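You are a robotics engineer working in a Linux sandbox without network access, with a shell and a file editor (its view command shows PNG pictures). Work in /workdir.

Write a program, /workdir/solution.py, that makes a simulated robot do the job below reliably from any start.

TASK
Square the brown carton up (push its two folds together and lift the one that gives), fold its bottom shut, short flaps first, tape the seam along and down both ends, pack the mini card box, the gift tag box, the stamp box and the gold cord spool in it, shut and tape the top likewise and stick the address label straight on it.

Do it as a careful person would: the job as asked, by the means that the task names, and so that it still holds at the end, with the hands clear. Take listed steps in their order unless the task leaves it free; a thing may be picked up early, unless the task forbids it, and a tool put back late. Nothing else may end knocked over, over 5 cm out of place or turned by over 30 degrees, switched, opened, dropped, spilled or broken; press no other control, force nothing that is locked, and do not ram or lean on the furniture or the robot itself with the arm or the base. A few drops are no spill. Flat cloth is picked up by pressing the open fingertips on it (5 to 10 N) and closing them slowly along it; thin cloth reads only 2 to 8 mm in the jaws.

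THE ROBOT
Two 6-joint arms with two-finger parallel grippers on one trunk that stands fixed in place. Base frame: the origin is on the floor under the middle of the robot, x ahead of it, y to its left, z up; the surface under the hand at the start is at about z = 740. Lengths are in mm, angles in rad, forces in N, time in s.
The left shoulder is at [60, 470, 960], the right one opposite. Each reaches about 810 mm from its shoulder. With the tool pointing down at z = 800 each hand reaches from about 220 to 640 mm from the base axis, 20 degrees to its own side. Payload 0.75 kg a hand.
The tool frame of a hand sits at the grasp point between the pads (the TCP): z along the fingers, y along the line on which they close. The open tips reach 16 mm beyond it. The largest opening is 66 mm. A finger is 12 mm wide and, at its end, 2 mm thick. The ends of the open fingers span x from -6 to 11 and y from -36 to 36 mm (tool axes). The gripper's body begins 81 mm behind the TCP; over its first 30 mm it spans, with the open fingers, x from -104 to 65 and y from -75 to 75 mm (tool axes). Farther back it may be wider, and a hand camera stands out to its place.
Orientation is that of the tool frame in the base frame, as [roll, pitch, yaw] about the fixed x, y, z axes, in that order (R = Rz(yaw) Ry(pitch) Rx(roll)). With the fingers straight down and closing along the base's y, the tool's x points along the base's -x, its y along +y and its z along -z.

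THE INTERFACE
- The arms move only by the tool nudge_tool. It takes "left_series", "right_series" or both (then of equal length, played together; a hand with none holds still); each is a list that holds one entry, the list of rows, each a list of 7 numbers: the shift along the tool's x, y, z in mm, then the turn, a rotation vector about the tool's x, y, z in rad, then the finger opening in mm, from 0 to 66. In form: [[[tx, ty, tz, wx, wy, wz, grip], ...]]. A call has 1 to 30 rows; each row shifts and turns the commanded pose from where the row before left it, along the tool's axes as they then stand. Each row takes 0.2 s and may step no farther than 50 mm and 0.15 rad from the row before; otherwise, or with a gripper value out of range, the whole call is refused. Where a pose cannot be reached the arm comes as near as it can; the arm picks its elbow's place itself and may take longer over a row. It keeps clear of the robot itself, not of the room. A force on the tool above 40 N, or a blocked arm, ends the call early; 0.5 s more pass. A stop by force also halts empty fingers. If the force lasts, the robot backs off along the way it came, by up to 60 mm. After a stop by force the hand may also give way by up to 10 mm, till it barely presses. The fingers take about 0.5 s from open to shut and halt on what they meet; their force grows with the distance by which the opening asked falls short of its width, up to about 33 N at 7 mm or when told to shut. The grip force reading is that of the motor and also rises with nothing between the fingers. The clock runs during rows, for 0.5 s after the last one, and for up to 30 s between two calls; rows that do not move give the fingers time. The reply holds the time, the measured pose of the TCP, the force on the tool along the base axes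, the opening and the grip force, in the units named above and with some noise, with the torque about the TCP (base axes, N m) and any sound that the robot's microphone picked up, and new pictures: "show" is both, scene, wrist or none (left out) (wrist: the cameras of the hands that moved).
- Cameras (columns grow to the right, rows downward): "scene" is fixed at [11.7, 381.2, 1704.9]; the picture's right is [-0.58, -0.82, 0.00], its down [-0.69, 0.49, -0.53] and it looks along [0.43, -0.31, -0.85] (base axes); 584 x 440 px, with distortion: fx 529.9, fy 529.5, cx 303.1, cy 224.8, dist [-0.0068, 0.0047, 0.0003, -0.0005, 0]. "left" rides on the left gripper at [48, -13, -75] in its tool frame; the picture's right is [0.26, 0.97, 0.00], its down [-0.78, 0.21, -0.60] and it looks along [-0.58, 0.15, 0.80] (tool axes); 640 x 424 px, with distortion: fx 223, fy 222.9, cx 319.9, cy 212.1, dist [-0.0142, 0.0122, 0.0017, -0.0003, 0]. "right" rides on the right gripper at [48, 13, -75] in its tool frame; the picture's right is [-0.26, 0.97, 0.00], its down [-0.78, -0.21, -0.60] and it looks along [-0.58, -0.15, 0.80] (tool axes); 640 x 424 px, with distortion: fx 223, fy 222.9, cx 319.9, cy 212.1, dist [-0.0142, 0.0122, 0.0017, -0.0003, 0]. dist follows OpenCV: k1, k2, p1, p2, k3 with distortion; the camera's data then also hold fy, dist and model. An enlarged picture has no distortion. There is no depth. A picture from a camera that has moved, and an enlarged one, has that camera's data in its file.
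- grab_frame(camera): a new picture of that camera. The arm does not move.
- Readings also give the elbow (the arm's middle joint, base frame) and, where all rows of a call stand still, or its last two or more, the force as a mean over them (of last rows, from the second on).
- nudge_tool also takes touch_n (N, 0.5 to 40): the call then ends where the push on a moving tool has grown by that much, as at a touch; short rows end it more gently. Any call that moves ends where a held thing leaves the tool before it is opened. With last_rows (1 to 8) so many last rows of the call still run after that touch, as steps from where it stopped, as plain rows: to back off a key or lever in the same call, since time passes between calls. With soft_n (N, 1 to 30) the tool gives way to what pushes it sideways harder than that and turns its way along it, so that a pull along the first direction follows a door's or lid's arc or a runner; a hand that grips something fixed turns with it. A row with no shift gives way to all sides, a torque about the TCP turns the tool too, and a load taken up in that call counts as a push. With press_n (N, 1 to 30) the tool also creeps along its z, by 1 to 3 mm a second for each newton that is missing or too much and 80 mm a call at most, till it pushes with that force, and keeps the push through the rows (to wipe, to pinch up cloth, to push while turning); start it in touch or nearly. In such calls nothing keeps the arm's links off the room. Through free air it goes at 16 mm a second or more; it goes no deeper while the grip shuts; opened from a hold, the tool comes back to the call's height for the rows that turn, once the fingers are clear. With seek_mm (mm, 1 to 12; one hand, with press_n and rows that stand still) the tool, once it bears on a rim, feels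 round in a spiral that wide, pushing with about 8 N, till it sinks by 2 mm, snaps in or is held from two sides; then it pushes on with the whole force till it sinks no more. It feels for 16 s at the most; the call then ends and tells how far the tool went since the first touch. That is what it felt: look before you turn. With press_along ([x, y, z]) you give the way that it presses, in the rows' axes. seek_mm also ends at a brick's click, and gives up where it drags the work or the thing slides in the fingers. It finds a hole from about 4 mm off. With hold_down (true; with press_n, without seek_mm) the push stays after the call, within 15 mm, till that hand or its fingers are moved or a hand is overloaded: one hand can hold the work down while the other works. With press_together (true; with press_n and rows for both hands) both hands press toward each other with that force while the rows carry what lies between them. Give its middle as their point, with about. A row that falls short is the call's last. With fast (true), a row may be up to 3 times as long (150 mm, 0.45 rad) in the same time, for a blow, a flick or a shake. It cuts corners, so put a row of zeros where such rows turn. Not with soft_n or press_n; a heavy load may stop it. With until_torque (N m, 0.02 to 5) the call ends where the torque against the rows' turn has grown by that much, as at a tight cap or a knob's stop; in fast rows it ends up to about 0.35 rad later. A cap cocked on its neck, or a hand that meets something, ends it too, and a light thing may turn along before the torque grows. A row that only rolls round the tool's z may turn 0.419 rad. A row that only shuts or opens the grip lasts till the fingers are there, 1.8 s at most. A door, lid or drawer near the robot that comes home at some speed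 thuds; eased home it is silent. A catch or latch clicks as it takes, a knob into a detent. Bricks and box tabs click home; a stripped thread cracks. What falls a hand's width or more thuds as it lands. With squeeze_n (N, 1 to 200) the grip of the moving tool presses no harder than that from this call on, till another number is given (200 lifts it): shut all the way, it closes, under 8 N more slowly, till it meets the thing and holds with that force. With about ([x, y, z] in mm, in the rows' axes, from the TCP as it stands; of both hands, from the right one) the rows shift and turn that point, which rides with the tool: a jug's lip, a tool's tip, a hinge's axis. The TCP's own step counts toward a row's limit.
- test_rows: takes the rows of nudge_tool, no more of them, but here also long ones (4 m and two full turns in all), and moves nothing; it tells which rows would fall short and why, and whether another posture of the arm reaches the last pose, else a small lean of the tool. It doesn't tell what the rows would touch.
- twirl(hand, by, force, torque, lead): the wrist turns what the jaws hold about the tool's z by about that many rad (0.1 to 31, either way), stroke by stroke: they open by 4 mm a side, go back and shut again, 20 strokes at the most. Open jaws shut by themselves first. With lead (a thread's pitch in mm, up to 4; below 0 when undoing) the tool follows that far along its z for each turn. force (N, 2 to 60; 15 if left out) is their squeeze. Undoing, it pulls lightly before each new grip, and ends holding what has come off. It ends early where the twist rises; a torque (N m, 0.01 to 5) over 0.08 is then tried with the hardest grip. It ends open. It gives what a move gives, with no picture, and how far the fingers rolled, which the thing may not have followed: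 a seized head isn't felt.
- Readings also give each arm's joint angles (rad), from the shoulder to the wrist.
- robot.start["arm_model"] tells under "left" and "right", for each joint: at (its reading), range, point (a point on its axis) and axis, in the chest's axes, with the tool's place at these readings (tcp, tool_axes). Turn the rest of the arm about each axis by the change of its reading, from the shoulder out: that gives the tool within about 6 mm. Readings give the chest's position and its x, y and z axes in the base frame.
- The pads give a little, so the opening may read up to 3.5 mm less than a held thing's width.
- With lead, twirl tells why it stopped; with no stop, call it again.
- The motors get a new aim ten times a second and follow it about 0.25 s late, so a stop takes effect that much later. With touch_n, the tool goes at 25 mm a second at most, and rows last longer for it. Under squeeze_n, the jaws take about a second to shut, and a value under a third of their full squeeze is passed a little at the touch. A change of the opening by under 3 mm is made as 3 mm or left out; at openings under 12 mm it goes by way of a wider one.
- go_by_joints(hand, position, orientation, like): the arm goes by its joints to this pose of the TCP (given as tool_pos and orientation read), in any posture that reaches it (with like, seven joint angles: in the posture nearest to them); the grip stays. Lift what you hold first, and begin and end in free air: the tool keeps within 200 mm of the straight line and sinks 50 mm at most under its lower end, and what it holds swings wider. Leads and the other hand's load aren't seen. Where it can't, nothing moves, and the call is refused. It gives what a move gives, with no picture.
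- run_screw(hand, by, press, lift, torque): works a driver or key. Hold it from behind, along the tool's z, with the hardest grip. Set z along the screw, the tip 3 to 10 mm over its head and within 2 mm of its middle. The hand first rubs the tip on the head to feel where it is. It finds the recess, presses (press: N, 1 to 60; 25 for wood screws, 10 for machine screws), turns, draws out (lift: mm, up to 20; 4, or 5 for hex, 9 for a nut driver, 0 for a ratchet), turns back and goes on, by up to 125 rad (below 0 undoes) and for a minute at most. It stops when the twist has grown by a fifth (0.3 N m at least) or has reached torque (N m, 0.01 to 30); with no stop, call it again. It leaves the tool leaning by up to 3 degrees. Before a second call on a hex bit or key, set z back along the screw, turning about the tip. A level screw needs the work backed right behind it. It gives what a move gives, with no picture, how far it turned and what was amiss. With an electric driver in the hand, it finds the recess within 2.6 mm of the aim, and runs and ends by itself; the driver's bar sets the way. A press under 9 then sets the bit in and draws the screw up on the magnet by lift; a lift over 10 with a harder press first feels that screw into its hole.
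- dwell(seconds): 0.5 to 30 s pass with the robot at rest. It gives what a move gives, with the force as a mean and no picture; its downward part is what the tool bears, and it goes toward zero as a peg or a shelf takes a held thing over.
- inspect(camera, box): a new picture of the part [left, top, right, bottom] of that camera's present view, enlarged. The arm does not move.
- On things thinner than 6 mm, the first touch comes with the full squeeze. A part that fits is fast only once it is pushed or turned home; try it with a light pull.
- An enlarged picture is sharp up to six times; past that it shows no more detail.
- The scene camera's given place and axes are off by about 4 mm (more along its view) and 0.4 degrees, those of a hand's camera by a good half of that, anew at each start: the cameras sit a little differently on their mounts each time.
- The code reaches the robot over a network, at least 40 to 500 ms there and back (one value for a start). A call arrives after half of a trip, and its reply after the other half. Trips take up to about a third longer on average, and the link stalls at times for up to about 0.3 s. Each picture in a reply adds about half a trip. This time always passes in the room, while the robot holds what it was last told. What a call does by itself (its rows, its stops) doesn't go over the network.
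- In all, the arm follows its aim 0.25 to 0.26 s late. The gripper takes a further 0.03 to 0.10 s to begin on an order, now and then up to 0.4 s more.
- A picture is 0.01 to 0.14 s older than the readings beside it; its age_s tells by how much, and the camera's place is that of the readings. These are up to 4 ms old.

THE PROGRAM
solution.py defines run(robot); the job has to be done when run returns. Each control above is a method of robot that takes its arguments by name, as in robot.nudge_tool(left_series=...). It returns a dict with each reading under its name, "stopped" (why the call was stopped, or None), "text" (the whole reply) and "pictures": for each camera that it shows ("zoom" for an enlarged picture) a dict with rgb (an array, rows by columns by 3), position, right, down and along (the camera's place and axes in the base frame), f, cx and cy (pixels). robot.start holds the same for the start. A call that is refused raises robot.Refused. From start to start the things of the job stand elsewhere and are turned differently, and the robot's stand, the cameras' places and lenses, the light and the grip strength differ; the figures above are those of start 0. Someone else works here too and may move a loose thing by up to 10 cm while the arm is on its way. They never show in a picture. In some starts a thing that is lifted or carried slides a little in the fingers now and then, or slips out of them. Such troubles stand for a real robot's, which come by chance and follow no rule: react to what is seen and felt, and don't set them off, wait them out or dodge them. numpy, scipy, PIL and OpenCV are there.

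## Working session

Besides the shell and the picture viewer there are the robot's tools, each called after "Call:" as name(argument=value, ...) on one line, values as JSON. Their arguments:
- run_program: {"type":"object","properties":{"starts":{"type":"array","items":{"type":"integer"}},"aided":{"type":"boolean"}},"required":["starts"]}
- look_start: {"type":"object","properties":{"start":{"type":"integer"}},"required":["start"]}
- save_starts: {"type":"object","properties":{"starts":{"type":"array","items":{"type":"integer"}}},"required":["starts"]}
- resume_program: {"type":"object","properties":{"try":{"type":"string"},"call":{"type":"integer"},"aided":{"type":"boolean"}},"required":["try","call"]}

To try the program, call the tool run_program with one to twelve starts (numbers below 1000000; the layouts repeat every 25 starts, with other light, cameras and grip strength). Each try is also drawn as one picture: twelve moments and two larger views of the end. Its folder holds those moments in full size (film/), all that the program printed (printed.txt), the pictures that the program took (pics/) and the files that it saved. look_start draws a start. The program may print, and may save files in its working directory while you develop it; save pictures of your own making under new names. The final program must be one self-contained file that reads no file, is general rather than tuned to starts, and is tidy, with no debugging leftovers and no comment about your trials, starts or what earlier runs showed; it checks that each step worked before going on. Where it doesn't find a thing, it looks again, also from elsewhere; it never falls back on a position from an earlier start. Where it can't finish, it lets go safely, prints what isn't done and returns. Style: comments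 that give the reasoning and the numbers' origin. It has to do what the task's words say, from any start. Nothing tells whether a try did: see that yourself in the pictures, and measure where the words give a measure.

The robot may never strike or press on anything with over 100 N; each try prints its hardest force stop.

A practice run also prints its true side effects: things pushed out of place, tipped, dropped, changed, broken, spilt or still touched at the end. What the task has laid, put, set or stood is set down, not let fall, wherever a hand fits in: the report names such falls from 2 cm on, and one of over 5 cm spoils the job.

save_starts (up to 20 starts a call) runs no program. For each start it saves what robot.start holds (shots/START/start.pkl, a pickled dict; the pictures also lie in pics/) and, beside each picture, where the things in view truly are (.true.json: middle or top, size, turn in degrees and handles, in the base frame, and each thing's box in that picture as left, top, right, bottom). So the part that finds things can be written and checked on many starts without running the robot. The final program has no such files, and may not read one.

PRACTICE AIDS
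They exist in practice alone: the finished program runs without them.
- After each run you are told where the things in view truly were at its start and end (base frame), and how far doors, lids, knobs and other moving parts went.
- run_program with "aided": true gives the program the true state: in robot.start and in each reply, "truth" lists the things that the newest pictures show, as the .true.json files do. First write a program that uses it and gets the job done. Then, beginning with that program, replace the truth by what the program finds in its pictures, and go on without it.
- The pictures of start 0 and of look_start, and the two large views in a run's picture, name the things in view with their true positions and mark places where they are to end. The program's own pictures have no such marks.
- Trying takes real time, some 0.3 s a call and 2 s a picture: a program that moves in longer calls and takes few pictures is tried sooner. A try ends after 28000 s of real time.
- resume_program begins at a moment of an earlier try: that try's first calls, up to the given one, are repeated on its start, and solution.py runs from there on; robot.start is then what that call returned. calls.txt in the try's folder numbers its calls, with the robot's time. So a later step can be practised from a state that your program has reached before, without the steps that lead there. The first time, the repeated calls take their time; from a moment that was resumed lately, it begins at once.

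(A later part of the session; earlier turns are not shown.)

View /workdir/v/a.png

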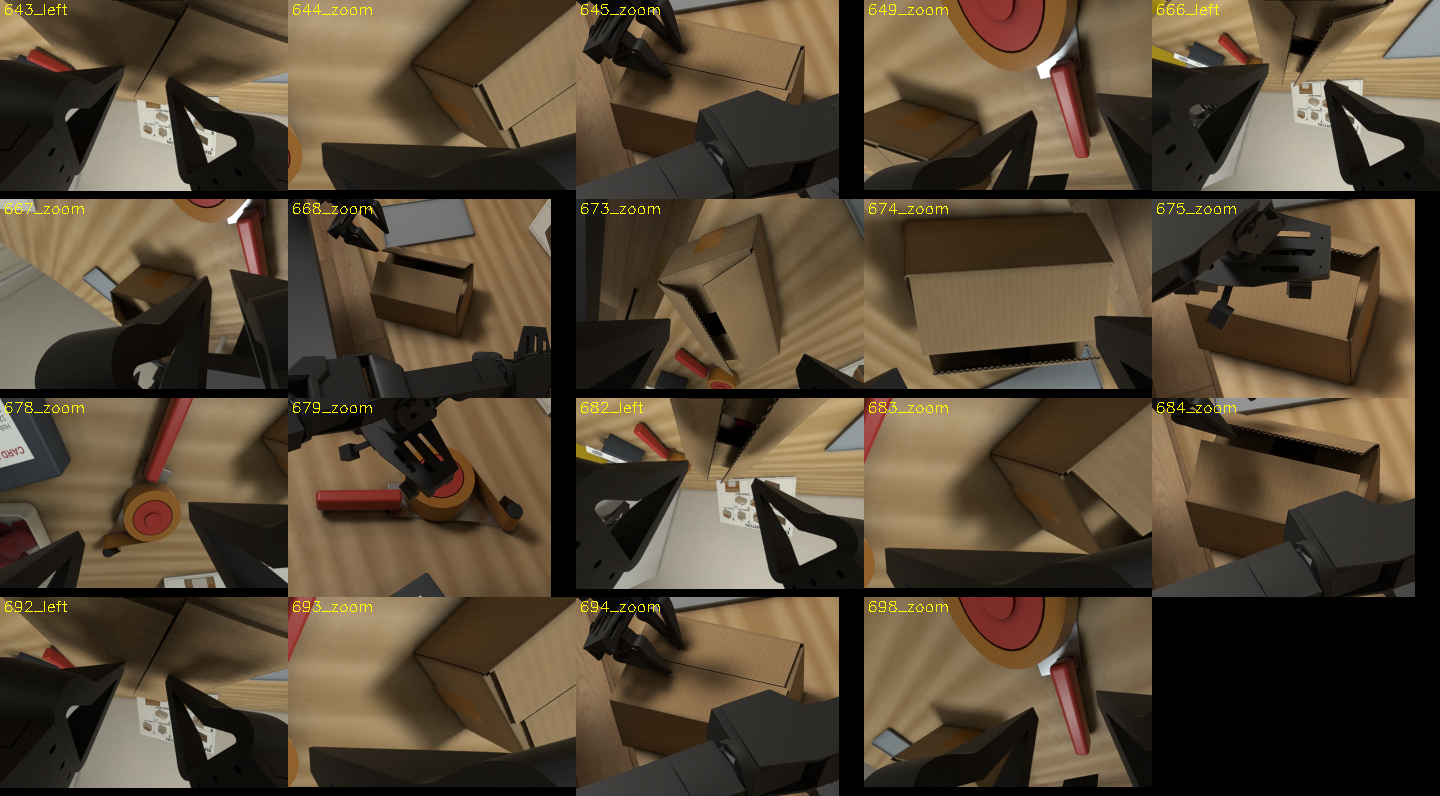

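Call:
run_program(starts=[353,354,355,356,357,358,359,360,361,362,363,364])

```text
start 353: the program ran to its end; ended at 1282 s after 745 calls; force stops 0; side effects: none; picture: runs/128_start353/film.png
truly, at the start (base frame, mm): brown carton middle [493.0, 77.0, 742.0], turned -98.0 degrees; mini card box middle [605.0, 332.0, 761.0], turned -96.0 degrees; brown carton inside top [449.0, 83.0, 823.0], turned -98.0 degrees; gift tag box middle [515.0, 339.0, 758.0], turned -101.0 degrees; stamp box middle [434.0, 399.0, 759.0], turned -94.0 degrees; gold cord spool middle [421.0, 305.0, 761.0], turned 82.0 degrees; address label middle [456.0, -461.0, 815.0], turned -95.0 degrees; brown carton back bottom flap middle [381.0, -68.0, 751.0], turned to 0.0 degrees (shut 90.0, open 0.0); goods tray middle [516.0, 344.0, 745.0], turned -98.0 degrees; brown carton right bottom flap middle [381.0, -99.0, 745.0], turned to -0.0 degrees (shut 90.0, open 0.0); brown carton back wall middle [471.0, -81.0, 751.0], turned to 178.0 degrees (shut 90.0, open 0.0); brown carton right wall middle [467.0, -111.0, 745.0], turned to 2.0 degrees (shut 90.0, open 0.0); brown carton front bottom flap middle [403.0, 90.0, 742.0], turned to 0.0 degrees (shut 90.0, open 0.0); brown carton left bottom flap middle [411.0, 119.0, 748.0], turned to 0.0 degrees (shut 90.0, open 0.0); brown carton back top flap middle [562.0, -94.0, 751.0], turned to 0.0 degrees (shut 90.0, open 0.0); brown carton left wall middle [498.0, 107.0, 748.0], turned to 2.0 degrees (shut 90.0, open 0.0)
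truly, at the end (base frame, mm): brown carton middle [466.0, 58.0, 792.0], turned -35.0 degrees; address label middle [399.0, -42.0, 845.0], turned 55.0 degrees; brown carton left top flap middle [365.0, 32.0, 839.0], turned to 89.9 degrees (shut 90.0, open 0.0); brown carton back top flap middle [401.0, -46.0, 843.0], turned to 90.2 degrees (shut 90.0, open 0.0); brown carton front top flap middle [443.0, 25.0, 843.0], turned to 90.2 degrees (shut 90.0, open 0.0); brown carton back wall middle [378.0, -79.0, 792.0], turned to 92.4 degrees (shut 90.0, open 0.0); brown carton right top flap middle [479.0, -53.0, 837.0], turned to 93.7 degrees (shut 90.0, open 0.0); brown carton left wall middle [330.0, 54.0, 792.0], turned to 87.6 degrees (shut 90.0, open 0.0); brown carton right wall middle [513.0, -75.0, 792.0], turned to 87.6 degrees (shut 90.0, open 0.0); red tape gun middle [534.0, -297.0, 769.0], turned 11.0 degrees; brown carton right bottom flap middle [479.0, -53.0, 745.0], turned to 89.7 degrees (shut 90.0, open 0.0); goods tray middle [516.0, 344.0, 745.0], turned -98.0 degrees; label feeder middle [482.0, -463.0, 777.0], turned -95.0 degrees
truly, parts that move: brown carton back bottom flap turns from 90 (shut) to 0 (open) degrees: 0 at the start, -38.8 to 90.5 on the way, 90 at the end; brown carton right bottom flap turns from 90 (shut) to 0 (open) degrees: -0 at the start, -0.1 to 154.8 on the way, 89.7 at the end; brown carton back wall turns from 90 (shut) to 0 (open) degrees: 178 at the start, 45 to 178 on the way, 92.4 at the end; brown carton right wall turns from 90 (shut) to 0 (open) degrees: 2 at the start, 2 to 135 on the way, 87.6 at the end; brown carton front bottom flap turns from 90 (shut) to 0 (open) degrees: 0 at the start, -48.8 to 90.5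 on the way, 90 at the end; brown carton left bottom flap turns from 90 (shut) to 0 (open) degrees: 0 at the start, 0 to 151.1 on the way, 89.7 at the end; brown carton back top flap turns from 90 (shut) to 0 (open) degrees: 0 at the start, -47.8 to 90.4 on the way, 90.2 at the end; brown carton left wall turns from 90 (shut) to 0 (open) degrees: 2 at the start, 2 to 135 on the way, 87.6 at the end
Trouble: the stamp box has moved.
The carton is packed, taped and labelled; the label is 0.5 degrees off the seam.

start 354: the program ran to its end; ended at 1611 s after 760 calls; force stops 0; side effects: none; picture: runs/128_start354/film.png
truly, at the start (base frame, mm): brown carton middle [364.0, 157.0, 742.0], turned -82.0 degrees; mini card box middle [487.0, 445.0, 761.0], turned -79.0 degrees; brown carton inside top [320.0, 151.0, 823.0], turned -82.0 degrees; gift tag box middle [398.0, 426.0, 758.0], turned -84.0 degrees; stamp box middle [304.0, 460.0, 759.0], turned -77.0 degrees; gold cord spool middle [319.0, 366.0, 761.0], turned 99.0 degrees; address label middle [357.0, -382.0, 815.0], turned -90.0 degrees; brown carton back bottom flap middle [295.0, -14.0, 751.0], turned to 0.0 degrees (shut 90.0, open 0.0); brown carton front bottom flap middle [273.0, 145.0, 742.0], turned to 0.0 degrees (shut 90.0, open 0.0); brown carton back wall middle [386.0, -1.0, 751.0], turned to 178.0 degrees (shut 90.0, open 0.0); brown carton left bottom flap middle [273.0, 175.0, 748.0], turned to 0.0 degrees (shut 90.0, open 0.0); brown carton left wall middle [360.0, 187.0, 748.0], turned to 2.0 degrees (shut 90.0, open 0.0); brown carton back top flap middle [476.0, 11.0, 751.0], turned to 0.0 degrees (shut 90.0, open 0.0); brown carton front top flap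 middle [454.0, 169.0, 742.0], turned to 0.0 degrees (shut 90.0, open 0.0); brown carton left top flap middle [446.0, 199.0, 748.0], turned to 0.0 degrees (shut 90.0, open 0.0); red tape gun middle [411.0, -179.0, 769.0], turned 3.0 degrees
truly, at the end (base frame, mm): brown carton middle [452.0, 111.0, 792.0], turned -37.0 degrees; stamp box middle [398.0, 95.0, 796.0], turned -37.0 degrees; address label middle [379.0, 0.0, 845.0], turned 49.0 degrees; brown carton left top flap middle [350.0, 88.0, 839.0], turned to 89.9 degrees (shut 90.0, open 0.0); brown carton back top flap middle [383.0, 9.0, 843.0], turned to 90.2 degrees (shut 90.0, open 0.0); brown carton front top flap middle [428.0, 78.0, 843.0], turned to 90.2 degrees (shut 90.0, open 0.0); brown carton left wall middle [316.0, 111.0, 792.0], turned to 87.6 degrees (shut 90.0, open 0.0); brown carton back wall middle [358.0, -23.0, 792.0], turned to 92.4 degrees (shut 90.0, open 0.0); brown carton right top flap middle [461.0, -1.0, 837.0], turned to 93.4 degrees (shut 90.0, open 0.0); red tape gun middle [424.0, -180.0, 769.0], turned 6.0 degrees; brown carton right wall middle [494.0, -24.0, 792.0], turned to 87.6 degrees (shut 90.0, open 0.0); brown carton left bottom flap middle [350.0, 88.0, 745.0], turned to 89.7 degrees (shut 90.0, open 0.0); label feeder middle [383.0, -382.0, 777.0], turned -90.0 degrees; goods tray middle [398.0, 431.0, 745.0], turned -81.0 degrees
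truly, parts that move: brown carton back bottom flap turns from 90 (shut) to 0 (open) degrees: 0 at the start, -45.1 to 90.4 on the way, 90 at the end; brown carton front bottom flap turns from 90 (shut) to 0 (open) degrees: 0 at the start, -48.2 to 90.4 on the way, 90 at the end; brown carton back wall turns from 90 (shut) to 0 (open) degrees: 178 at the start, 45 to 178 on the way, 92.4 at the end; brown carton left bottom flap turns from 90 (shut) to 0 (open) degrees: 0 at the start, 0 to 152 on the way, 89.7 at the end; brown carton left wall turns from 90 (shut) to 0 (open) degrees: 2 at the start, 2 to 135 on the way, 87.6 at the end; brown carton back top flap turns from 90 (shut) to 0 (open) degrees: 0 at the start, -49.1 to 90.4 on the way, 90.2 at the end; brown carton front top flap turns from 90 (shut) to 0 (open) degrees: 0 at the start, -41.9 to 90.4 on the way, 90.2 at the end; brown carton left top flap turns from 90 (shut) to 0 (open) degrees: 0 at the start, 0 to 109.7 on the way, 89.9 at the end
Trouble: the gift tag box is not in the hand.
The carton is packed, taped and labelled; the label is 4.2 degrees off the seam.

start 355: the program ran to its end; ended at 1334 s after 759 calls; force stops 0; side effects: none; picture: runs/128_start355/film.png
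truly, at the start (base frame, mm): brown carton middle [475.0, 57.0, 742.0], turned -97.0 degrees; mini card box middle [552.0, 329.0, 761.0], turned -77.0 degrees; brown carton inside top [431.0, 63.0, 823.0], turned -97.0 degrees; gift tag box middle [465.0, 306.0, 758.0], turned -82.0 degrees; stamp box middle [369.0, 336.0, 759.0], turned -75.0 degrees; gold cord spool middle [388.0, 243.0, 761.0], turned 101.0 degrees; address label middle [389.0, -504.0, 815.0], turned -105.0 degrees; brown carton back bottom flap middle [366.0, -91.0, 751.0], turned to 0.0 degrees (shut 90.0, open 0.0); brown carton right bottom flap middle [366.0, -121.0, 745.0], turned to -0.0 degrees (shut 90.0, open 0.0); brown carton back wall middle [457.0, -101.0, 751.0], turned to 178.0 degrees (shut 90.0, open 0.0); goods tray middle [464.0, 311.0, 745.0], turned -79.0 degrees; brown carton front bottom flap middle [385.0, 68.0, 742.0], turned to 0.0 degrees (shut 90.0, open 0.0); brown carton left bottom flap middle [392.0, 98.0, 748.0], turned to 0.0 degrees (shut 90.0, open 0.0); brown carton left wall middle [479.0, 87.0, 748.0], turned to 2.0 degrees (shut 90.0, open 0.0); brown carton back top flap middle [547.0, -112.0, 751.0], turned to 0.0 degrees (shut 90.0, open 0.0); brown carton front top flap middle [566.0, 47.0, 742.0], turned to 0.0 degrees (shut 90.0, open 0.0)
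truly, at the end (base frame, mm): brown carton middle [464.0, 49.0, 792.0], turned -37.0 degrees; address label middle [394.0, -48.0, 845.0], turned 53.0 degrees; brown carton left top flap middle [361.0, 26.0, 839.0], turned to 89.9 degrees (shut 90.0, open 0.0); brown carton back top flap middle [394.0, -52.0, 843.0], turned to 90.2 degrees (shut 90.0, open 0.0); brown carton front top flap middle [439.0, 17.0, 843.0], turned to 90.2 degrees (shut 90.0, open 0.0); brown carton left wall middle [327.0, 50.0, 792.0], turned to 87.6 degrees (shut 90.0, open 0.0); brown carton right top flap middle [473.0, -62.0, 837.0], turned to 93.3 degrees (shut 90.0, open 0.0); brown carton back wall middle [370.0, -85.0, 792.0], turned to 92.4 degrees (shut 90.0, open 0.0); brown carton right wall middle [506.0, -85.0, 792.0], turned to 87.6 degrees (shut 90.0, open 0.0); brown carton left bottom flap middle [361.0, 26.0, 745.0], turned to 89.7 degrees (shut 90.0, open 0.0); red tape gun middle [494.0, -322.0, 769.0], turned -8.0 degrees; goods tray middle [464.0, 311.0, 745.0], turned -79.0 degrees; label feeder middle [414.0, -511.0, 777.0], turned -105.0 degrees
truly, parts that move: brown carton back bottom flap turns from 90 (shut) to 0 (open) degrees: 0 at the start, -45.5 to 90.4 on the way, 90 at the end; brown carton right bottom flap turns from 90 (shut) to 0 (open) degrees: -0 at the start, -0.1 to 154.4 on the way, 89.7 at the end; brown carton back wall turns from 90 (shut) to 0 (open) degrees: 178 at the start, 45 to 178 on the way, 92.4 at the end; brown carton front bottom flap turns from 90 (shut) to 0 (open) degrees: 0 at the start, -48.3 to 90.3 on the way, 90 at the end; brown carton left bottom flap turns from 90 (shut) to 0 (open) degrees: 0 at the start, 0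 to 151.9 on the way, 89.7 at the end; brown carton left wall turns from 90 (shut) to 0 (open) degrees: 2 at the start, 2 to 135 on the way, 87.6 at the end; brown carton back top flap turns from 90 (shut) to 0 (open) degrees: 0 at the start, -48.6 to 90.4 on the way, 90.2 at the end; brown carton front top flap turns from 90 (shut) to 0 (open) degrees: 0 at the start, -40.3 to 90.4 on the way, 90.2 at the end
A move ended early: stopped in row 4 (left hand): the held thing left the tool; the commanded pose is now the measured one.
Trouble: a move did not run through.
The carton is packed, taped and labelled; the label is 0.1 degrees off the seam.

start 356: the program ran to its end; ended at 1270 s after 729 calls; force stops 0; side effects: none; picture: runs/128_start356/film.png
truly, at the start (base frame, mm): brown carton middle [470.0, 208.0, 742.0], turned -80.0 degrees; mini card box middle [593.0, 449.0, 761.0], turned -93.0 degrees; brown carton inside top [426.0, 200.0, 823.0], turned -80.0 degrees; gift tag box middle [503.0, 452.0, 758.0], turned -98.0 degrees; stamp box middle [420.0, 508.0, 759.0], turned -91.0 degrees; gold cord spool middle [411.0, 413.0, 761.0], turned 85.0 degrees; address label middle [459.0, -347.0, 815.0], turned -88.0 degrees; goods tray middle [504.0, 457.0, 745.0], turned -95.0 degrees; brown carton back bottom flap middle [408.0, 34.0, 751.0], turned to 0.0 degrees (shut 90.0, open 0.0); brown carton left bottom flap middle [378.0, 222.0, 748.0], turned to 0.0 degrees (shut 90.0, open 0.0); brown carton left wall middle [464.0, 238.0, 748.0], turned to 2.0 degrees (shut 90.0, open 0.0); brown carton front bottom flap middle [380.0, 192.0, 742.0], turned to 0.0 degrees (shut 90.0, open 0.0); brown carton left top flap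 middle [550.0, 253.0, 748.0], turned to 0.0 degrees (shut 90.0, open 0.0); brown carton back wall middle [498.0, 51.0, 751.0], turned to 178.0 degrees (shut 90.0, open 0.0); brown carton front top flap middle [559.0, 224.0, 742.0], turned to 0.0 degrees (shut 90.0, open 0.0); red tape gun middle [515.0, -164.0, 769.0], turned -2.0 degrees
truly, at the end (base frame, mm): brown carton middle [450.0, 95.0, 792.0], turned -37.0 degrees; address label middle [379.0, -3.0, 845.0], turned 54.0 degrees; brown carton left top flap middle [347.0, 72.0, 839.0], turned to 89.9 degrees (shut 90.0, open 0.0); brown carton back top flap middle [382.0, -7.0, 843.0], turned to 90.2 degrees (shut 90.0, open 0.0); brown carton front top flap middle [426.0, 63.0, 843.0], turned to 90.2 degrees (shut 90.0, open 0.0); brown carton right top flap middle [460.0, -16.0, 839.0], turned to 89.9 degrees (shut 90.0, open 0.0); brown carton back wall middle [357.0, -40.0, 792.0], turned to 92.4 degrees (shut 90.0, open 0.0); brown carton left wall middle [314.0, 95.0, 792.0], turned to 87.6 degrees (shut 90.0, open 0.0); brown carton right wall middle [493.0, -39.0, 792.0], turned to 87.6 degrees (shut 90.0, open 0.0); label feeder middle [485.0, -346.0, 777.0], turned -88.0 degrees; red tape gun middle [534.0, -172.0, 769.0], turned 2.0 degrees; goods tray middle [504.0, 457.0, 745.0], turned -95.0 degrees
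truly, parts that move: brown carton back bottom flap turns from 90 (shut) to 0 (open) degrees: 0 at the start, -39.3 to 90.4 on the way, 90 at the end; brown carton left bottom flap turns from 90 (shut) to 0 (open) degrees: 0 at the start, 0 to 151.5 on the way, 89.7 at the end; brown carton left wall turns from 90 (shut) to 0 (open) degrees: 2 at the start, 2 to 135 on the way, 87.6 at the end; brown carton front bottom flap turns from 90 (shut) to 0 (open) degrees: 0 at the start, -48.7 to 90.4 on the way, 90 at the end; brown carton left top flap turns from 90 (shut) to 0 (open) degrees: 0 at the start, 0 to 109.7 on the way, 89.9 at the end; brown carton back wall turns from 90 (shut) to 0 (open) degrees: 178 at the start, 45 to 178 on the way, 92.4 at the end; brown carton front top flap turns from 90 (shut) to 0 (open) degrees: 0 at the start, -40 to 90.3 on the way, 90.2 at the end; brown carton right bottom flap turns from 90 (shut) to 0 (open) degrees: -0 at the start, -0 to 154.4 on the way, 89.7 at the end
The carton is packed, taped and labelled; the label is 0.3 degrees off the seam.

start 357: the program ran to its end; ended at 1309 s after 709 calls; force stops 0; side effects: none; picture: runs/128_start357/film.png
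truly, at the start (base frame, mm): brown carton middle [488.0, 144.0, 742.0], turned -83.0 degrees; mini card box middle [591.0, 432.0, 761.0], turned -74.0 degrees; brown carton inside top [444.0, 139.0, 823.0], turned -83.0 degrees; gift tag box middle [505.0, 406.0, 758.0], turned -79.0 degrees; stamp box middle [408.0, 431.0, 759.0], turned -72.0 degrees; gold cord spool middle [431.0, 339.0, 761.0], turned 104.0 degrees; address label middle [442.0, -415.0, 815.0], turned -101.0 degrees; goods tray middle [504.0, 410.0, 745.0], turned -76.0 degrees; brown carton back bottom flap middle [416.0, -25.0, 751.0], turned to 0.0 degrees (shut 90.0, open 0.0); brown carton right bottom flap middle [424.0, -55.0, 745.0], turned to -0.0 degrees (shut 90.0, open 0.0); brown carton front bottom flap middle [397.0, 133.0, 742.0], turned to 0.0 degrees (shut 90.0, open 0.0); brown carton left bottom flap middle [398.0, 164.0, 748.0], turned to 0.0 degrees (shut 90.0, open 0.0); brown carton back wall middle [507.0, -15.0, 751.0], turned to 178.0 degrees (shut 90.0, open 0.0); brown carton left wall middle [485.0, 174.0, 748.0], turned to 2.0 degrees (shut 90.0, open 0.0); brown carton right wall middle [511.0, -45.0, 745.0], turned to 2.0 degrees (shut 90.0, open 0.0); brown carton left top flap middle [571.0, 184.0, 748.0], turned to 0.0 degrees (shut 90.0, open 0.0)
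truly, at the end (base frame, mm): brown carton middle [466.0, 59.0, 792.0], turned -36.0 degrees; address label middle [396.0, -40.0, 845.0], turned 54.0 degrees; brown carton left top flap middle [364.0, 34.0, 839.0], turned to 89.9 degrees (shut 90.0, open 0.0); brown carton back top flap middle [399.0, -45.0, 843.0], turned to 90.2 degrees (shut 90.0, open 0.0); brown carton front top flap middle [443.0, 26.0, 843.0], turned to 90.2 degrees (shut 90.0, open 0.0); brown carton right top flap middle [478.0, -53.0, 839.0], turned to 89.9 degrees (shut 90.0, open 0.0); brown carton back wall middle [375.0, -78.0, 792.0], turned to 92.4 degrees (shut 90.0, open 0.0); brown carton left wall middle [330.0, 56.0, 792.0], turned to 87.6 degrees (shut 90.0, open 0.0); red tape gun middle [488.0, -229.0, 769.0], turned 8.0 degrees; brown carton right wall middle [511.0, -75.0, 792.0], turned to 87.6 degrees (shut 90.0, open 0.0); label feeder middle [468.0, -420.0, 777.0], turned -101.0 degrees; goods tray middle [504.0, 410.0, 745.0], turned -76.0 degrees
truly, parts that move: brown carton back bottom flap turns from 90 (shut) to 0 (open) degrees: 0 at the start, -41.2 to 90.4 on the way, 90 at the end; brown carton right bottom flap turns from 90 (shut) to 0 (open) degrees: -0 at the start, -0.1 to 154.6 on the way, 89.7 at the end; brown carton front bottom flap turns from 90 (shut) to 0 (open) degrees: 0 at the start, -49.2 to 90.4 on the way, 90 at the end; brown carton left bottom flap turns from 90 (shut) to 0 (open) degrees: 0 at the start, 0 to 151.5 on the way, 89.7 at the end; brown carton back wall turns from 90 (shut) to 0 (open) degrees: 178 at the start, 45 to 178 on the way, 92.4 at the end; brown carton left wall turns from 90 (shut) to 0 (open) degrees: 2 at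 the start, 2 to 135 on the way, 87.6 at the end; brown carton right wall turns from 90 (shut) to 0 (open) degrees: 2 at the start, 2 to 135 on the way, 87.6 at the end; brown carton left top flap turns from 90 (shut) to 0 (open) degrees: 0 at the start, 0 to 109.6 on the way, 89.9 at the end
The carton is packed, taped and labelled; the label is 0.2 degrees off the seam.

start 358: the program ran to its end; ended at 1321 s after 736 calls; force stops 0; side effects: none; picture: runs/128_start358/film.png
truly, at the start (base frame, mm): brown carton middle [434.0, 131.0, 742.0], turned -108.0 degrees; mini card box middle [516.0, 368.0, 761.0], turned -96.0 degrees; brown carton inside top [392.0, 145.0, 823.0], turned -108.0 degrees; gift tag box middle [426.0, 376.0, 758.0], turned -101.0 degrees; stamp box middle [346.0, 437.0, 759.0], turned -94.0 degrees; gold cord spool middle [333.0, 343.0, 761.0], turned 82.0 degrees; address label middle [335.0, -395.0, 815.0], turned -92.0 degrees; brown carton back bottom flap middle [299.0, 7.0, 751.0], turned to 0.0 degrees (shut 90.0, open 0.0); brown carton back wall middle [385.0, -21.0, 751.0], turned to 178.0 degrees (shut 90.0, open 0.0); brown carton back top flap middle [472.0, -49.0, 751.0], turned to 0.0 degrees (shut 90.0, open 0.0); brown carton front bottom flap middle [347.0, 159.0, 742.0], turned to 0.0 degrees (shut 90.0, open 0.0); goods tray middle [427.0, 381.0, 745.0], turned -98.0 degrees; brown carton left bottom flap middle [360.0, 186.0, 748.0], turned to 0.0 degrees (shut 90.0, open 0.0); brown carton left wall middle [443.0, 160.0, 748.0], turned to 2.0 degrees (shut 90.0, open 0.0); red tape gun middle [424.0, -230.0, 769.0], turned -8.0 degrees; brown carton front top flap middle [521.0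, 103.0, 742.0], turned to 0.0 degrees (shut 90.0, open 0.0)
truly, at the end (base frame, mm): brown carton middle [470.0, 57.0, 792.0], turned -35.0 degrees; address label middle [403.0, -44.0, 845.0], turned 55.0 degrees; brown carton left top flap middle [368.0, 30.0, 839.0], turned to 89.9 degrees (shut 90.0, open 0.0); brown carton back top flap middle [405.0, -47.0, 843.0], turned to 90.2 degrees (shut 90.0, open 0.0); brown carton front top flap middle [447.0, 24.0, 843.0], turned to 90.2 degrees (shut 90.0, open 0.0); brown carton right top flap middle [483.0, -54.0, 839.0], turned to 90.0 degrees (shut 90.0, open 0.0); brown carton back wall middle [381.0, -81.0, 792.0], turned to 92.4 degrees (shut 90.0, open 0.0); brown carton left wall middle [334.0, 52.0, 792.0], turned to 87.6 degrees (shut 90.0, open 0.0); red tape gun middle [432.0, -240.0, 769.0], turned -4.0 degrees; label feeder middle [361.0, -396.0, 777.0], turned -92.0 degrees; brown carton right wall middle [517.0, -76.0, 792.0], turned to 87.6 degrees (shut 90.0, open 0.0); brown carton left bottom flap middle [368.0, 30.0, 745.0], turned to 89.7 degrees (shut 90.0, open 0.0); goods tray middle [427.0, 381.0, 745.0], turned -98.0 degrees
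truly, parts that move: brown carton back bottom flap turns from 90 (shut) to 0 (open) degrees: 0 at the start, -44.7 to 90.4 on the way, 90 at the end; brown carton back wall turns from 90 (shut) to 0 (open) degrees: 178 at the start, 45 to 178 on the way, 92.4 at the end; brown carton back top flap turns from 90 (shut) to 0 (open) degrees: 0 at the start, -47.7 to 90.4 on the way, 90.2 at the end; brown carton front bottom flap turns from 90 (shut) to 0 (open) degrees: 0 at the start, -49 to 90.4 on the way, 90 at the end; brown carton left bottom flap turns from 90 (shut) to 0 (open) degrees: 0 at the start, 0 to 151.4 on the way, 89.7 at the end; brown carton left wall turns from 90 (shut) to 0 (open) degrees: 2 at the start, 2 to 135 on the way, 87.6 at the end; brown carton front top flap turns from 90 (shut) to 0 (open) degrees: 0 at the start, -40.5 to 90.3 on the way, 90.2 at the end; brown carton left top flap turns from 90 (shut) to 0 (open) degrees: 0 at the start, 0 to 109.7 on the way, 89.9 at the end
The carton is packed, taped and labelled; the label is 0.0 degrees off the seam.

start 359: the program ran to its end; ended at 1314 s after 735 calls; force stops 0; side effects: none; picture: runs/128_start359/film.png
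truly, at the start (base frame, mm): brown carton middle [444.0, 69.0, 742.0], turned -78.0 degrees; mini card box middle [535.0, 368.0, 761.0], turned -85.0 degrees; brown carton inside top [400.0, 60.0, 823.0], turned -78.0 degrees; gift tag box middle [445.0, 358.0, 758.0], turned -90.0 degrees; stamp box middle [354.0, 401.0, 759.0], turned -83.0 degrees; gold cord spool middle [360.0, 306.0, 761.0], turned 93.0 degrees; address label middle [401.0, -443.0, 815.0], turned -98.0 degrees; goods tray middle [445.0, 363.0, 745.0], turned -87.0 degrees; brown carton back bottom flap middle [387.0, -106.0, 751.0], turned to 0.0 degrees (shut 90.0, open 0.0); brown carton left wall middle [438.0, 99.0, 748.0], turned to 2.0 degrees (shut 90.0, open 0.0); brown carton front bottom flap middle [354.0, 51.0, 742.0], turned to 0.0 degrees (shut 90.0, open 0.0); brown carton left bottom flap middle [352.0, 81.0, 748.0], turned to 0.0 degrees (shut 90.0, open 0.0); brown carton left top flap middle [523.0, 116.0, 748.0], turned to 0.0 degrees (shut 90.0, open 0.0); brown carton back wall middle [476.0, -87.0, 751.0], turned to 178.0 degrees (shut 90.0, open 0.0); brown carton front top flap middle [533.0, 88.0, 742.0], turned to 0.0 degrees (shut 90.0, open 0.0); brown carton back top flap middle [566.0, -69.0, 751.0], turned to 0.0 degrees (shut 90.0, open 0.0)
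truly, at the end (base frame, mm): brown carton middle [470.0, 56.0, 792.0], turned -36.0 degrees; address label middle [400.0, -44.0, 845.0], turned 54.0 degrees; brown carton left top flap middle [368.0, 31.0, 839.0], turned to 89.9 degrees (shut 90.0, open 0.0); brown carton back top flap middle [403.0, -47.0, 843.0], turned to 90.2 degrees (shut 90.0, open 0.0); brown carton front top flap middle [446.0, 23.0, 843.0], turned to 90.2 degrees (shut 90.0, open 0.0); brown carton right top flap middle [481.0, -55.0, 839.0], turned to 90.0 degrees (shut 90.0, open 0.0); brown carton back wall middle [379.0, -80.0, 792.0], turned to 92.4 degrees (shut 90.0, open 0.0); brown carton left wall middle [334.0, 54.0, 792.0], turned to 87.6 degrees (shut 90.0, open 0.0); red tape gun middle [490.0, -263.0, 769.0], turned -3.0 degrees; brown carton right wall middle [515.0, -78.0, 792.0], turned to 87.6 degrees (shut 90.0, open 0.0); brown carton left bottom flap middle [368.0, 31.0, 745.0], turned to 89.7 degrees (shut 90.0, open 0.0); label feeder middle [427.0, -446.0, 777.0], turned -98.0 degrees; goods tray middle [445.0, 363.0, 745.0], turned -87.0 degrees
truly, parts that move: brown carton back bottom flap turns from 90 (shut) to 0 (open) degrees: 0 at the start, -38.8 to 90.4 on the way, 90 at the end; brown carton left wall turns from 90 (shut) to 0 (open) degrees: 2 at the start, 2 to 135 on the way, 87.6 at the end; brown carton front bottom flap turns from 90 (shut) to 0 (open) degrees: 0 at the start, -49.1 to 90.3 on the way, 90 at the end; brown carton left bottom flap turns from 90 (shut) to 0 (open) degrees: 0 at the start, 0 to 151.6 on the way, 89.7 at the end; brown carton left top flap turns from 90 (shut) to 0 (open) degrees: 0 at the start, 0 to 109.6 on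 the way, 89.9 at the end; brown carton back wall turns from 90 (shut) to 0 (open) degrees: 178 at the start, 45 to 178 on the way, 92.4 at the end; brown carton front top flap turns from 90 (shut) to 0 (open) degrees: 0 at the start, -40 to 90.3 on the way, 90.2 at the end; brown carton back top flap turns from 90 (shut) to 0 (open) degrees: 0 at the start, -47.9 to 90.3 on the way, 90.2 at the end
The carton is packed, taped and labelled; the label is 0.3 degrees off the seam.

start 360: the program ran to its end; ended at 1626 s after 726 calls; force stops 0; side effects: none; picture: runs/128_start360/film.png
truly, at the start (base frame, mm): brown carton middle [498.0, 40.0, 742.0], turned -90.0 degrees; mini card box middle [588.0, 295.0, 761.0], turned -88.0 degrees; brown carton inside top [453.0, 40.0, 823.0], turned -90.0 degrees; gift tag box middle [498.0, 290.0, 758.0], turned -93.0 degrees; stamp box middle [410.0, 338.0, 759.0], turned -86.0 degrees; gold cord spool middle [410.0, 243.0, 761.0], turned 90.0 degrees; address label middle [447.0, -495.0, 815.0], turned -90.0 degrees; goods tray middle [498.0, 295.0, 745.0], turned -90.0 degrees; brown carton left wall middle [498.0, 70.0, 748.0], turned to 2.0 degrees (shut 90.0, open 0.0); brown carton left bottom flap middle [411.0, 70.0, 748.0], turned to 0.0 degrees (shut 90.0, open 0.0); brown carton left top flap middle [585.0, 70.0, 748.0], turned to 0.0 degrees (shut 90.0, open 0.0); brown carton back bottom flap middle [407.0, -120.0, 751.0], turned to 0.0 degrees (shut 90.0, open 0.0); brown carton front bottom flap middle [407.0, 40.0, 742.0], turned to 0.0 degrees (shut 90.0, open 0.0); brown carton right bottom flap middle [411.0, -150.0, 745.0], turned to -0.0 degrees (shut 90.0, open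 0.0); brown carton front top flap middle [589.0, 40.0, 742.0], turned to 0.0 degrees (shut 90.0, open 0.0); brown carton back wall middle [498.0, -120.0, 751.0], turned to 178.0 degrees (shut 90.0, open 0.0)
truly, at the end (base frame, mm): brown carton middle [465.0, 65.0, 792.0], turned -35.0 degrees; address label middle [396.0, -36.0, 845.0], turned 55.0 degrees; brown carton left top flap middle [363.0, 39.0, 839.0], turned to 89.9 degrees (shut 90.0, open 0.0); brown carton back top flap middle [399.0, -39.0, 843.0], turned to 90.2 degrees (shut 90.0, open 0.0); brown carton front top flap middle [441.0, 31.0, 843.0], turned to 90.2 degrees (shut 90.0, open 0.0); brown carton right top flap middle [477.0, -46.0, 839.0], turned to 90.3 degrees (shut 90.0, open 0.0); brown carton back wall middle [375.0, -72.0, 792.0], turned to 92.4 degrees (shut 90.0, open 0.0); brown carton left wall middle [329.0, 61.0, 792.0], turned to 87.6 degrees (shut 90.0, open 0.0); brown carton right wall middle [511.0, -69.0, 792.0], turned to 87.6 degrees (shut 90.0, open 0.0); goods tray middle [498.0, 295.0, 745.0], turned -90.0 degrees; red tape gun middle [529.0, -346.0, 769.0], turned -7.0 degrees; label feeder middle [473.0, -495.0, 777.0], turned -90.0 degrees
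truly, parts that move: brown carton left wall turns from 90 (shut) to 0 (open) degrees: 2 at the start, 2 to 135 on the way, 87.6 at the end; brown carton left bottom flap turns from 90 (shut) to 0 (open) degrees: 0 at the start, 0 to 152 on the way, 89.7 at the end; brown carton left top flap turns from 90 (shut) to 0 (open) degrees: 0 at the start, 0 to 109.7 on the way, 89.9 at the end; brown carton back bottom flap turns from 90 (shut) to 0 (open) degrees: 0 at the start, -40.4 to 90.4 on the way, 90 at the end; brown carton front bottom flap turns from 90 (shut) to 0 (open) degrees: 0 at the start, -49.1 to 90.4 on the way, 90 at the end; brown carton right bottom flap turns from 90 (shut) to 0 (open) degrees: -0 at the start, -0.1 to 153.9 on the way, 89.7 at the end; brown carton front top flap turns from 90 (shut) to 0 (open) degrees: 0 at the start, -38 to 90.3 on the way, 90.2 at the end; brown carton back wall turns from 90 (shut) to 0 (open) degrees: 178 at the start, 45 to 178 on the way, 92.4 at the end
A move ended early: the robot refused: it found no way there; nothing moved.
The carton is packed, taped and labelled; the label is 0.8 degrees off the seam.

start 361: the program ran to its end; ended at 1328 s after 737 calls; force stops 0; side effects: none; picture: runs/128_start361/film.png
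truly, at the start (base frame, mm): brown carton middle [485.0, 12.0, 742.0], turned -89.0 degrees; mini card box middle [604.0, 281.0, 761.0], turned -86.0 degrees; brown carton inside top [441.0, 11.0, 823.0], turned -89.0 degrees; gift tag box middle [514.0, 273.0, 758.0], turned -91.0 degrees; stamp box middle [425.0, 319.0, 759.0], turned -84.0 degrees; gold cord spool middle [428.0, 224.0, 761.0], turned 92.0 degrees; address label middle [422.0, -536.0, 815.0], turned -72.0 degrees; brown carton back bottom flap middle [397.0, -150.0, 751.0], turned to 0.0 degrees (shut 90.0, open 0.0); brown carton back wall middle [488.0, -148.0, 751.0], turned to 178.0 degrees (shut 90.0, open 0.0); brown carton front bottom flap middle [394.0, 10.0, 742.0], turned to 0.0 degrees (shut 90.0, open 0.0); brown carton left bottom flap middle [397.0, 40.0, 748.0], turned to 0.0 degrees (shut 90.0, open 0.0); brown carton left wall middle [485.0, 42.0, 748.0], turned to 2.0 degrees (shut 90.0, open 0.0); red tape gun middle [482.0, -321.0, 769.0], turned 0.0 degrees; brown carton back top flap middle [580.0, -146.0, 751.0], turned to 0.0 degrees (shut 90.0, open 0.0); goods tray middle [514.0, 278.0, 745.0], turned -88.0 degrees; brown carton front top flap middle [577.0, 13.0, 742.0], turned to 0.0 degrees (shut 90.0, open 0.0)
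truly, at the end (base frame, mm): brown carton middle [467.0, 59.0, 792.0], turned -36.0 degrees; address label middle [400.0, -39.0, 845.0], turned -126.0 degrees; brown carton left top flap middle [365.0, 35.0, 839.0], turned to 89.9 degrees (shut 90.0, open 0.0); brown carton back top flap middle [399.0, -43.0, 843.0], turned to 90.2 degrees (shut 90.0, open 0.0); brown carton front top flap middle [443.0, 27.0, 843.0], turned to 90.2 degrees (shut 90.0, open 0.0); brown carton left wall middle [331.0, 58.0, 792.0], turned to 87.7 degrees (shut 90.0, open 0.0); brown carton right top flap middle [478.0, -52.0, 837.0], turned to 93.2 degrees (shut 90.0, open 0.0); brown carton back wall middle [375.0, -76.0, 792.0], turned to 92.3 degrees (shut 90.0, open 0.0); brown carton right wall middle [511.0, -75.0, 792.0], turned to 87.7 degrees (shut 90.0, open 0.0); red tape gun middle [495.0, -331.0, 769.0], turned -1.0 degrees; goods tray middle [514.0, 278.0, 745.0], turned -88.0 degrees; label feeder middle [447.0, -528.0, 777.0], turned -72.0 degrees
truly, parts that move: brown carton back bottom flap turns from 90 (shut) to 0 (open) degrees: 0 at the start, -42.7 to 90.4 on the way, 90 at the end; brown carton back wall turns from 90 (shut) to 0 (open) degrees: 178 at the start, 46 to 178 on the way, 92.3 at the end; brown carton front bottom flap turns from 90 (shut) to 0 (open) degrees: 0 at the start, -48.8 to 90.3 on the way, 90 at the end; brown carton left bottom flap turns from 90 (shut) to 0 (open) degrees: 0 at the start, 0 to 151.6 on the way, 89.7 at the end; brown carton left wall turns from 90 (shut) to 0 (open) degrees: 2 at the start, 2 to 134 on the way, 87.7 at the end; brown carton back top flap turns from 90 (shut) to 0 (open) degrees: 0 at the start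, -48.3 to 90.4 on the way, 90.2 at the end; brown carton front top flap turns from 90 (shut) to 0 (open) degrees: 0 at the start, -41.8 to 90.4 on the way, 90.2 at the end; brown carton left top flap turns from 90 (shut) to 0 (open) degrees: 0 at the start, 0 to 109.8 on the way, 89.9 at the end
The carton is packed, taped and labelled; the label is 0.1 degrees off the seam.

start 362: the program ran to its end; ended at 1424 s after 802 calls; force stops 0; side effects: none; picture: runs/128_start362/film.png
truly, at the start (base frame, mm): brown carton middle [423.0, 40.0, 742.0], turned -105.0 degrees; mini card box middle [572.0, 298.0, 761.0], turned -81.0 degrees; brown carton inside top [380.0, 51.0, 823.0], turned -105.0 degrees; gift tag box middle [483.0, 282.0, 758.0], turned -86.0 degrees; stamp box middle [390.0, 319.0, 759.0], turned -79.0 degrees; gold cord spool middle [402.0, 224.0, 761.0], turned 97.0 degrees; address label middle [377.0, -493.0, 815.0], turned -98.0 degrees; goods tray middle [483.0, 287.0, 745.0], turned -83.0 degrees; brown carton back bottom flap middle [293.0, -91.0, 751.0], turned to 0.0 degrees (shut 90.0, open 0.0); brown carton left bottom flap middle [346.0, 92.0, 748.0], turned to 0.0 degrees (shut 90.0, open 0.0); brown carton left wall middle [431.0, 69.0, 748.0], turned to 2.0 degrees (shut 90.0, open 0.0); brown carton right bottom flap middle [289.0, -121.0, 745.0], turned to -0.0 degrees (shut 90.0, open 0.0); brown carton back wall middle [381.0, -115.0, 751.0], turned to 178.0 degrees (shut 90.0, open 0.0); brown carton right wall middle [373.0, -144.0, 745.0], turned to 2.0 degrees (shut 90.0, open 0.0); brown carton left top flap middle [515.0, 46.0, 748.0], turned to 0.0 degrees (shut 90.0, open 0.0);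 brown carton front bottom flap middle [335.0, 64.0, 742.0], turned to 0.0 degrees (shut 90.0, open 0.0)
truly, at the end (base frame, mm): brown carton middle [457.0, 62.0, 792.0], turned -36.0 degrees; address label middle [387.0, -38.0, 845.0], turned 54.0 degrees; brown carton left top flap middle [355.0, 37.0, 839.0], turned to 90.0 degrees (shut 90.0, open 0.0); brown carton back top flap middle [390.0, -41.0, 843.0], turned to 90.3 degrees (shut 90.0, open 0.0); brown carton front top flap middle [433.0, 29.0, 843.0], turned to 90.2 degrees (shut 90.0, open 0.0); brown carton right top flap middle [469.0, -49.0, 837.0], turned to 92.5 degrees (shut 90.0, open 0.0); brown carton back wall middle [367.0, -74.0, 792.0], turned to 92.4 degrees (shut 90.0, open 0.0); brown carton left wall middle [321.0, 59.0, 792.0], turned to 87.6 degrees (shut 90.0, open 0.0); brown carton right wall middle [502.0, -71.0, 792.0], turned to 87.6 degrees (shut 90.0, open 0.0); red tape gun middle [458.0, -351.0, 769.0], turned -8.0 degrees; goods tray middle [483.0, 287.0, 745.0], turned -83.0 degrees; label feeder middle [403.0, -497.0, 777.0], turned -98.0 degrees
truly, parts that move: brown carton back bottom flap turns from 90 (shut) to 0 (open) degrees: 0 at the start, -41.1 to 90.4 on the way, 90 at the end; brown carton left bottom flap turns from 90 (shut) to 0 (open) degrees: 0 at the start, 0 to 151.8 on the way, 89.7 at the end; brown carton left wall turns from 90 (shut) to 0 (open) degrees: 2 at the start, 2 to 135 on the way, 87.6 at the end; brown carton right bottom flap turns from 90 (shut) to 0 (open) degrees: -0 at the start, -0.1 to 154 on the way, 89.7 at the end; brown carton back wall turns from 90 (shut) to 0 (open) degrees: 178 at the start, 45 to 178 on the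 way, 92.4 at the end; brown carton right wall turns from 90 (shut) to 0 (open) degrees: 2 at the start, 2 to 135 on the way, 87.6 at the end; brown carton left top flap turns from 90 (shut) to 0 (open) degrees: 0 at the start, 0 to 109.6 on the way, 90 at the end; brown carton front bottom flap turns from 90 (shut) to 0 (open) degrees: 0 at the start, -48.9 to 90.3 on the way, 90 at the end
Trouble: the stamp box is not in the hand.
Trouble: the tape gun has slipped in the hand.
The carton is packed, taped and labelled; the label is 0.6 degrees off the seam.

start 363: the program ran to its end; ended at 1315 s after 751 calls; force stops 0; side effects: none; picture: runs/128_start363/film.png
truly, at the start (base frame, mm): brown carton middle [424.0, 158.0, 742.0], turned -76.0 degrees; mini card box middle [540.0, 424.0, 761.0], turned -100.0 degrees; brown carton inside top [380.0, 147.0, 823.0], turned -76.0 degrees; gift tag box middle [451.0, 439.0, 758.0], turned -105.0 degrees; stamp box middle [376.0, 505.0, 759.0], turned -98.0 degrees; gold cord spool middle [355.0, 412.0, 761.0], turned 78.0 degrees; address label middle [403.0, -336.0, 815.0], turned -91.0 degrees; brown carton back bottom flap middle [374.0, -19.0, 751.0], turned to 0.0 degrees (shut 90.0, open 0.0); brown carton front bottom flap middle [335.0, 136.0, 742.0], turned to 0.0 degrees (shut 90.0, open 0.0); brown carton left bottom flap middle [331.0, 166.0, 748.0], turned to 0.0 degrees (shut 90.0, open 0.0); brown carton back wall middle [463.0, 3.0, 751.0], turned to 178.0 degrees (shut 90.0, open 0.0); brown carton left wall middle [416.0, 188.0, 748.0], turned to 2.0 degrees (shut 90.0, open 0.0); brown carton back top flap middle [551.0, 26.0, 751.0], turned to 0.0 degrees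 (shut 90.0, open 0.0); red tape gun middle [464.0, -173.0, 769.0], turned -5.0 degrees; brown carton front top flap middle [512.0, 181.0, 742.0], turned to 0.0 degrees (shut 90.0, open 0.0); brown carton left top flap middle [501.0, 209.0, 748.0], turned to 0.0 degrees (shut 90.0, open 0.0)
truly, at the end (base frame, mm): brown carton middle [469.0, 113.0, 792.0], turned -36.0 degrees; mini card box middle [422.0, 102.0, 764.0], turned -34.0 degrees; address label middle [400.0, 10.0, 845.0], turned -127.0 degrees; brown carton left top flap middle [367.0, 89.0, 839.0], turned to 89.9 degrees (shut 90.0, open 0.0); brown carton back top flap middle [402.0, 10.0, 843.0], turned to 90.2 degrees (shut 90.0, open 0.0); brown carton front top flap middle [445.0, 80.0, 843.0], turned to 90.2 degrees (shut 90.0, open 0.0); brown carton left wall middle [333.0, 111.0, 792.0], turned to 87.6 degrees (shut 90.0, open 0.0); brown carton right top flap middle [480.0, 2.0, 839.0], turned to 90.0 degrees (shut 90.0, open 0.0); brown carton back wall middle [378.0, -23.0, 792.0], turned to 92.4 degrees (shut 90.0, open 0.0); red tape gun middle [474.0, -171.0, 769.0], turned -4.0 degrees; brown carton right wall middle [514.0, -21.0, 792.0], turned to 87.6 degrees (shut 90.0, open 0.0); label feeder middle [429.0, -337.0, 777.0], turned -91.0 degrees; goods tray middle [452.0, 444.0, 745.0], turned -102.0 degrees
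truly, parts that move: brown carton back bottom flap turns from 90 (shut) to 0 (open) degrees: 0 at the start, -40 to 90.4 on the way, 90 at the end; brown carton front bottom flap turns from 90 (shut) to 0 (open) degrees: 0 at the start, -48.5 to 90.3 on the way, 90 at the end; brown carton left bottom flap turns from 90 (shut) to 0 (open) degrees: 0 at the start, 0 to 151.8 on the way, 89.7 at the end; brown carton back wall turns from 90 (shut) to 0 (open) degrees: 178 at the start, 45 to 178 on the way, 92.4 at the end; brown carton left wall turns from 90 (shut) to 0 (open) degrees: 2 at the start, 2 to 135 on the way, 87.6 at the end; brown carton back top flap turns from 90 (shut) to 0 (open) degrees: 0 at the start, -48.8 to 90.3 on the way, 90.2 at the end; brown carton front top flap turns from 90 (shut) to 0 (open) degrees: 0 at the start, -39.4 to 90.3 on the way, 90.2 at the end; brown carton left top flap turns from 90 (shut) to 0 (open) degrees: 0 at the start, 0 to 109.8 on the way, 89.9 at the end
Trouble: the gold cord spool has moved.
The carton is packed, taped and labelled; the label is 0.9 degrees off the seam.

start 364: the program ran to its end; ended at 1293 s after 723 calls; force stops 0; side effects: none; picture: runs/128_start364/film.png
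truly, at the start (base frame, mm): brown carton middle [469.0, -40.0, 742.0], turned -74.0 degrees; mini card box middle [567.0, 236.0, 761.0], turned -94.0 degrees; brown carton inside top [426.0, -53.0, 823.0], turned -74.0 degrees; gift tag box middle [477.0, 240.0, 758.0], turned -99.0 degrees; stamp box middle [394.0, 296.0, 759.0], turned -92.0 degrees; gold cord spool middle [384.0, 202.0, 761.0], turned 84.0 degrees; address label middle [371.0, -535.0, 815.0], turned -91.0 degrees; brown carton front bottom flap middle [381.0, -66.0, 742.0], turned to 0.0 degrees (shut 90.0, open 0.0); brown carton left bottom flap middle [376.0, -36.0, 748.0], turned to 0.0 degrees (shut 90.0, open 0.0); brown carton back bottom flap middle [426.0, -220.0, 751.0], turned to 0.0 degrees (shut 90.0, open 0.0); brown carton right bottom flap middle [438.0, -247.0, 745.0], turned to -0.0 degrees (shut 90.0, open 0.0); brown carton left wall middle [460.0, -12.0, 748.0], turned to 2.0 degrees (shut 90.0, open 0.0); brown carton back wall middle [514.0, -194.0, 751.0], turned to 178.0 degrees (shut 90.0, open 0.0); goods tray middle [477.0, 245.0, 745.0], turned -96.0 degrees; brown carton left top flap middle [544.0, 13.0, 748.0], turned to 0.0 degrees (shut 90.0, open 0.0); brown carton front top flap middle [556.0, -15.0, 742.0], turned to 0.0 degrees (shut 90.0, open 0.0)
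truly, at the end (base frame, mm): brown carton middle [462.0, 18.0, 792.0], turned -36.0 degrees; address label middle [395.0, -82.0, 845.0], turned -126.0 degrees; brown carton left top flap middle [360.0, -8.0, 839.0], turned to 89.9 degrees (shut 90.0, open 0.0); brown carton back top flap middle [396.0, -86.0, 843.0], turned to 90.2 degrees (shut 90.0, open 0.0); brown carton front top flap middle [438.0, -15.0, 843.0], turned to 90.2 degrees (shut 90.0, open 0.0); brown carton left wall middle [326.0, 15.0, 792.0], turned to 87.6 degrees (shut 90.0, open 0.0); brown carton back wall middle [372.0, -119.0, 792.0], turned to 92.4 degrees (shut 90.0, open 0.0); brown carton right top flap middle [474.0, -93.0, 837.0], turned to 92.7 degrees (shut 90.0, open 0.0); brown carton right wall middle [508.0, -115.0, 792.0], turned to 87.6 degrees (shut 90.0, open 0.0); goods tray middle [477.0, 245.0, 745.0], turned -96.0 degrees; red tape gun middle [490.0, -390.0, 769.0], turned -9.0 degrees; label feeder middle [397.0, -536.0, 777.0], turned -91.0 degrees
truly, parts that move: brown carton front bottom flap turns from 90 (shut) to 0 (open) degrees: 0 at the start, -49 to 90.3 on the way, 90 at the end; brown carton left bottom flap turns from 90 (shut) to 0 (open) degrees: 0 at the start, 0 to 151.8 on the way, 89.7 at the end; brown carton back bottom flap turns from 90 (shut) to 0 (open) degrees: 0 at the start, -39.7 to 90.4 on the way, 90 at the end; brown carton right bottom flap turns from 90 (shut) to 0 (open) degrees: -0 at the start, -0.1 to 154.1 on the way, 89.7 at the end; brown carton left wall turns from 90 (shut) to 0 (open) degrees: 2 at the start, 2 to 135 on the way, 87.6 at the end; brown carton back wall turns from 90 (shut) to 0 (open) degrees: 178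 at the start, 45 to 178 on the way, 92.4 at the end; brown carton left top flap turns from 90 (shut) to 0 (open) degrees: 0 at the start, 0 to 109.6 on the way, 89.9 at the end; brown carton front top flap turns from 90 (shut) to 0 (open) degrees: 0 at the start, -42.8 to 90.4 on the way, 90.2 at the end
The carton is packed, taped and labelled; the label is 0.5 degrees off the seam.
```

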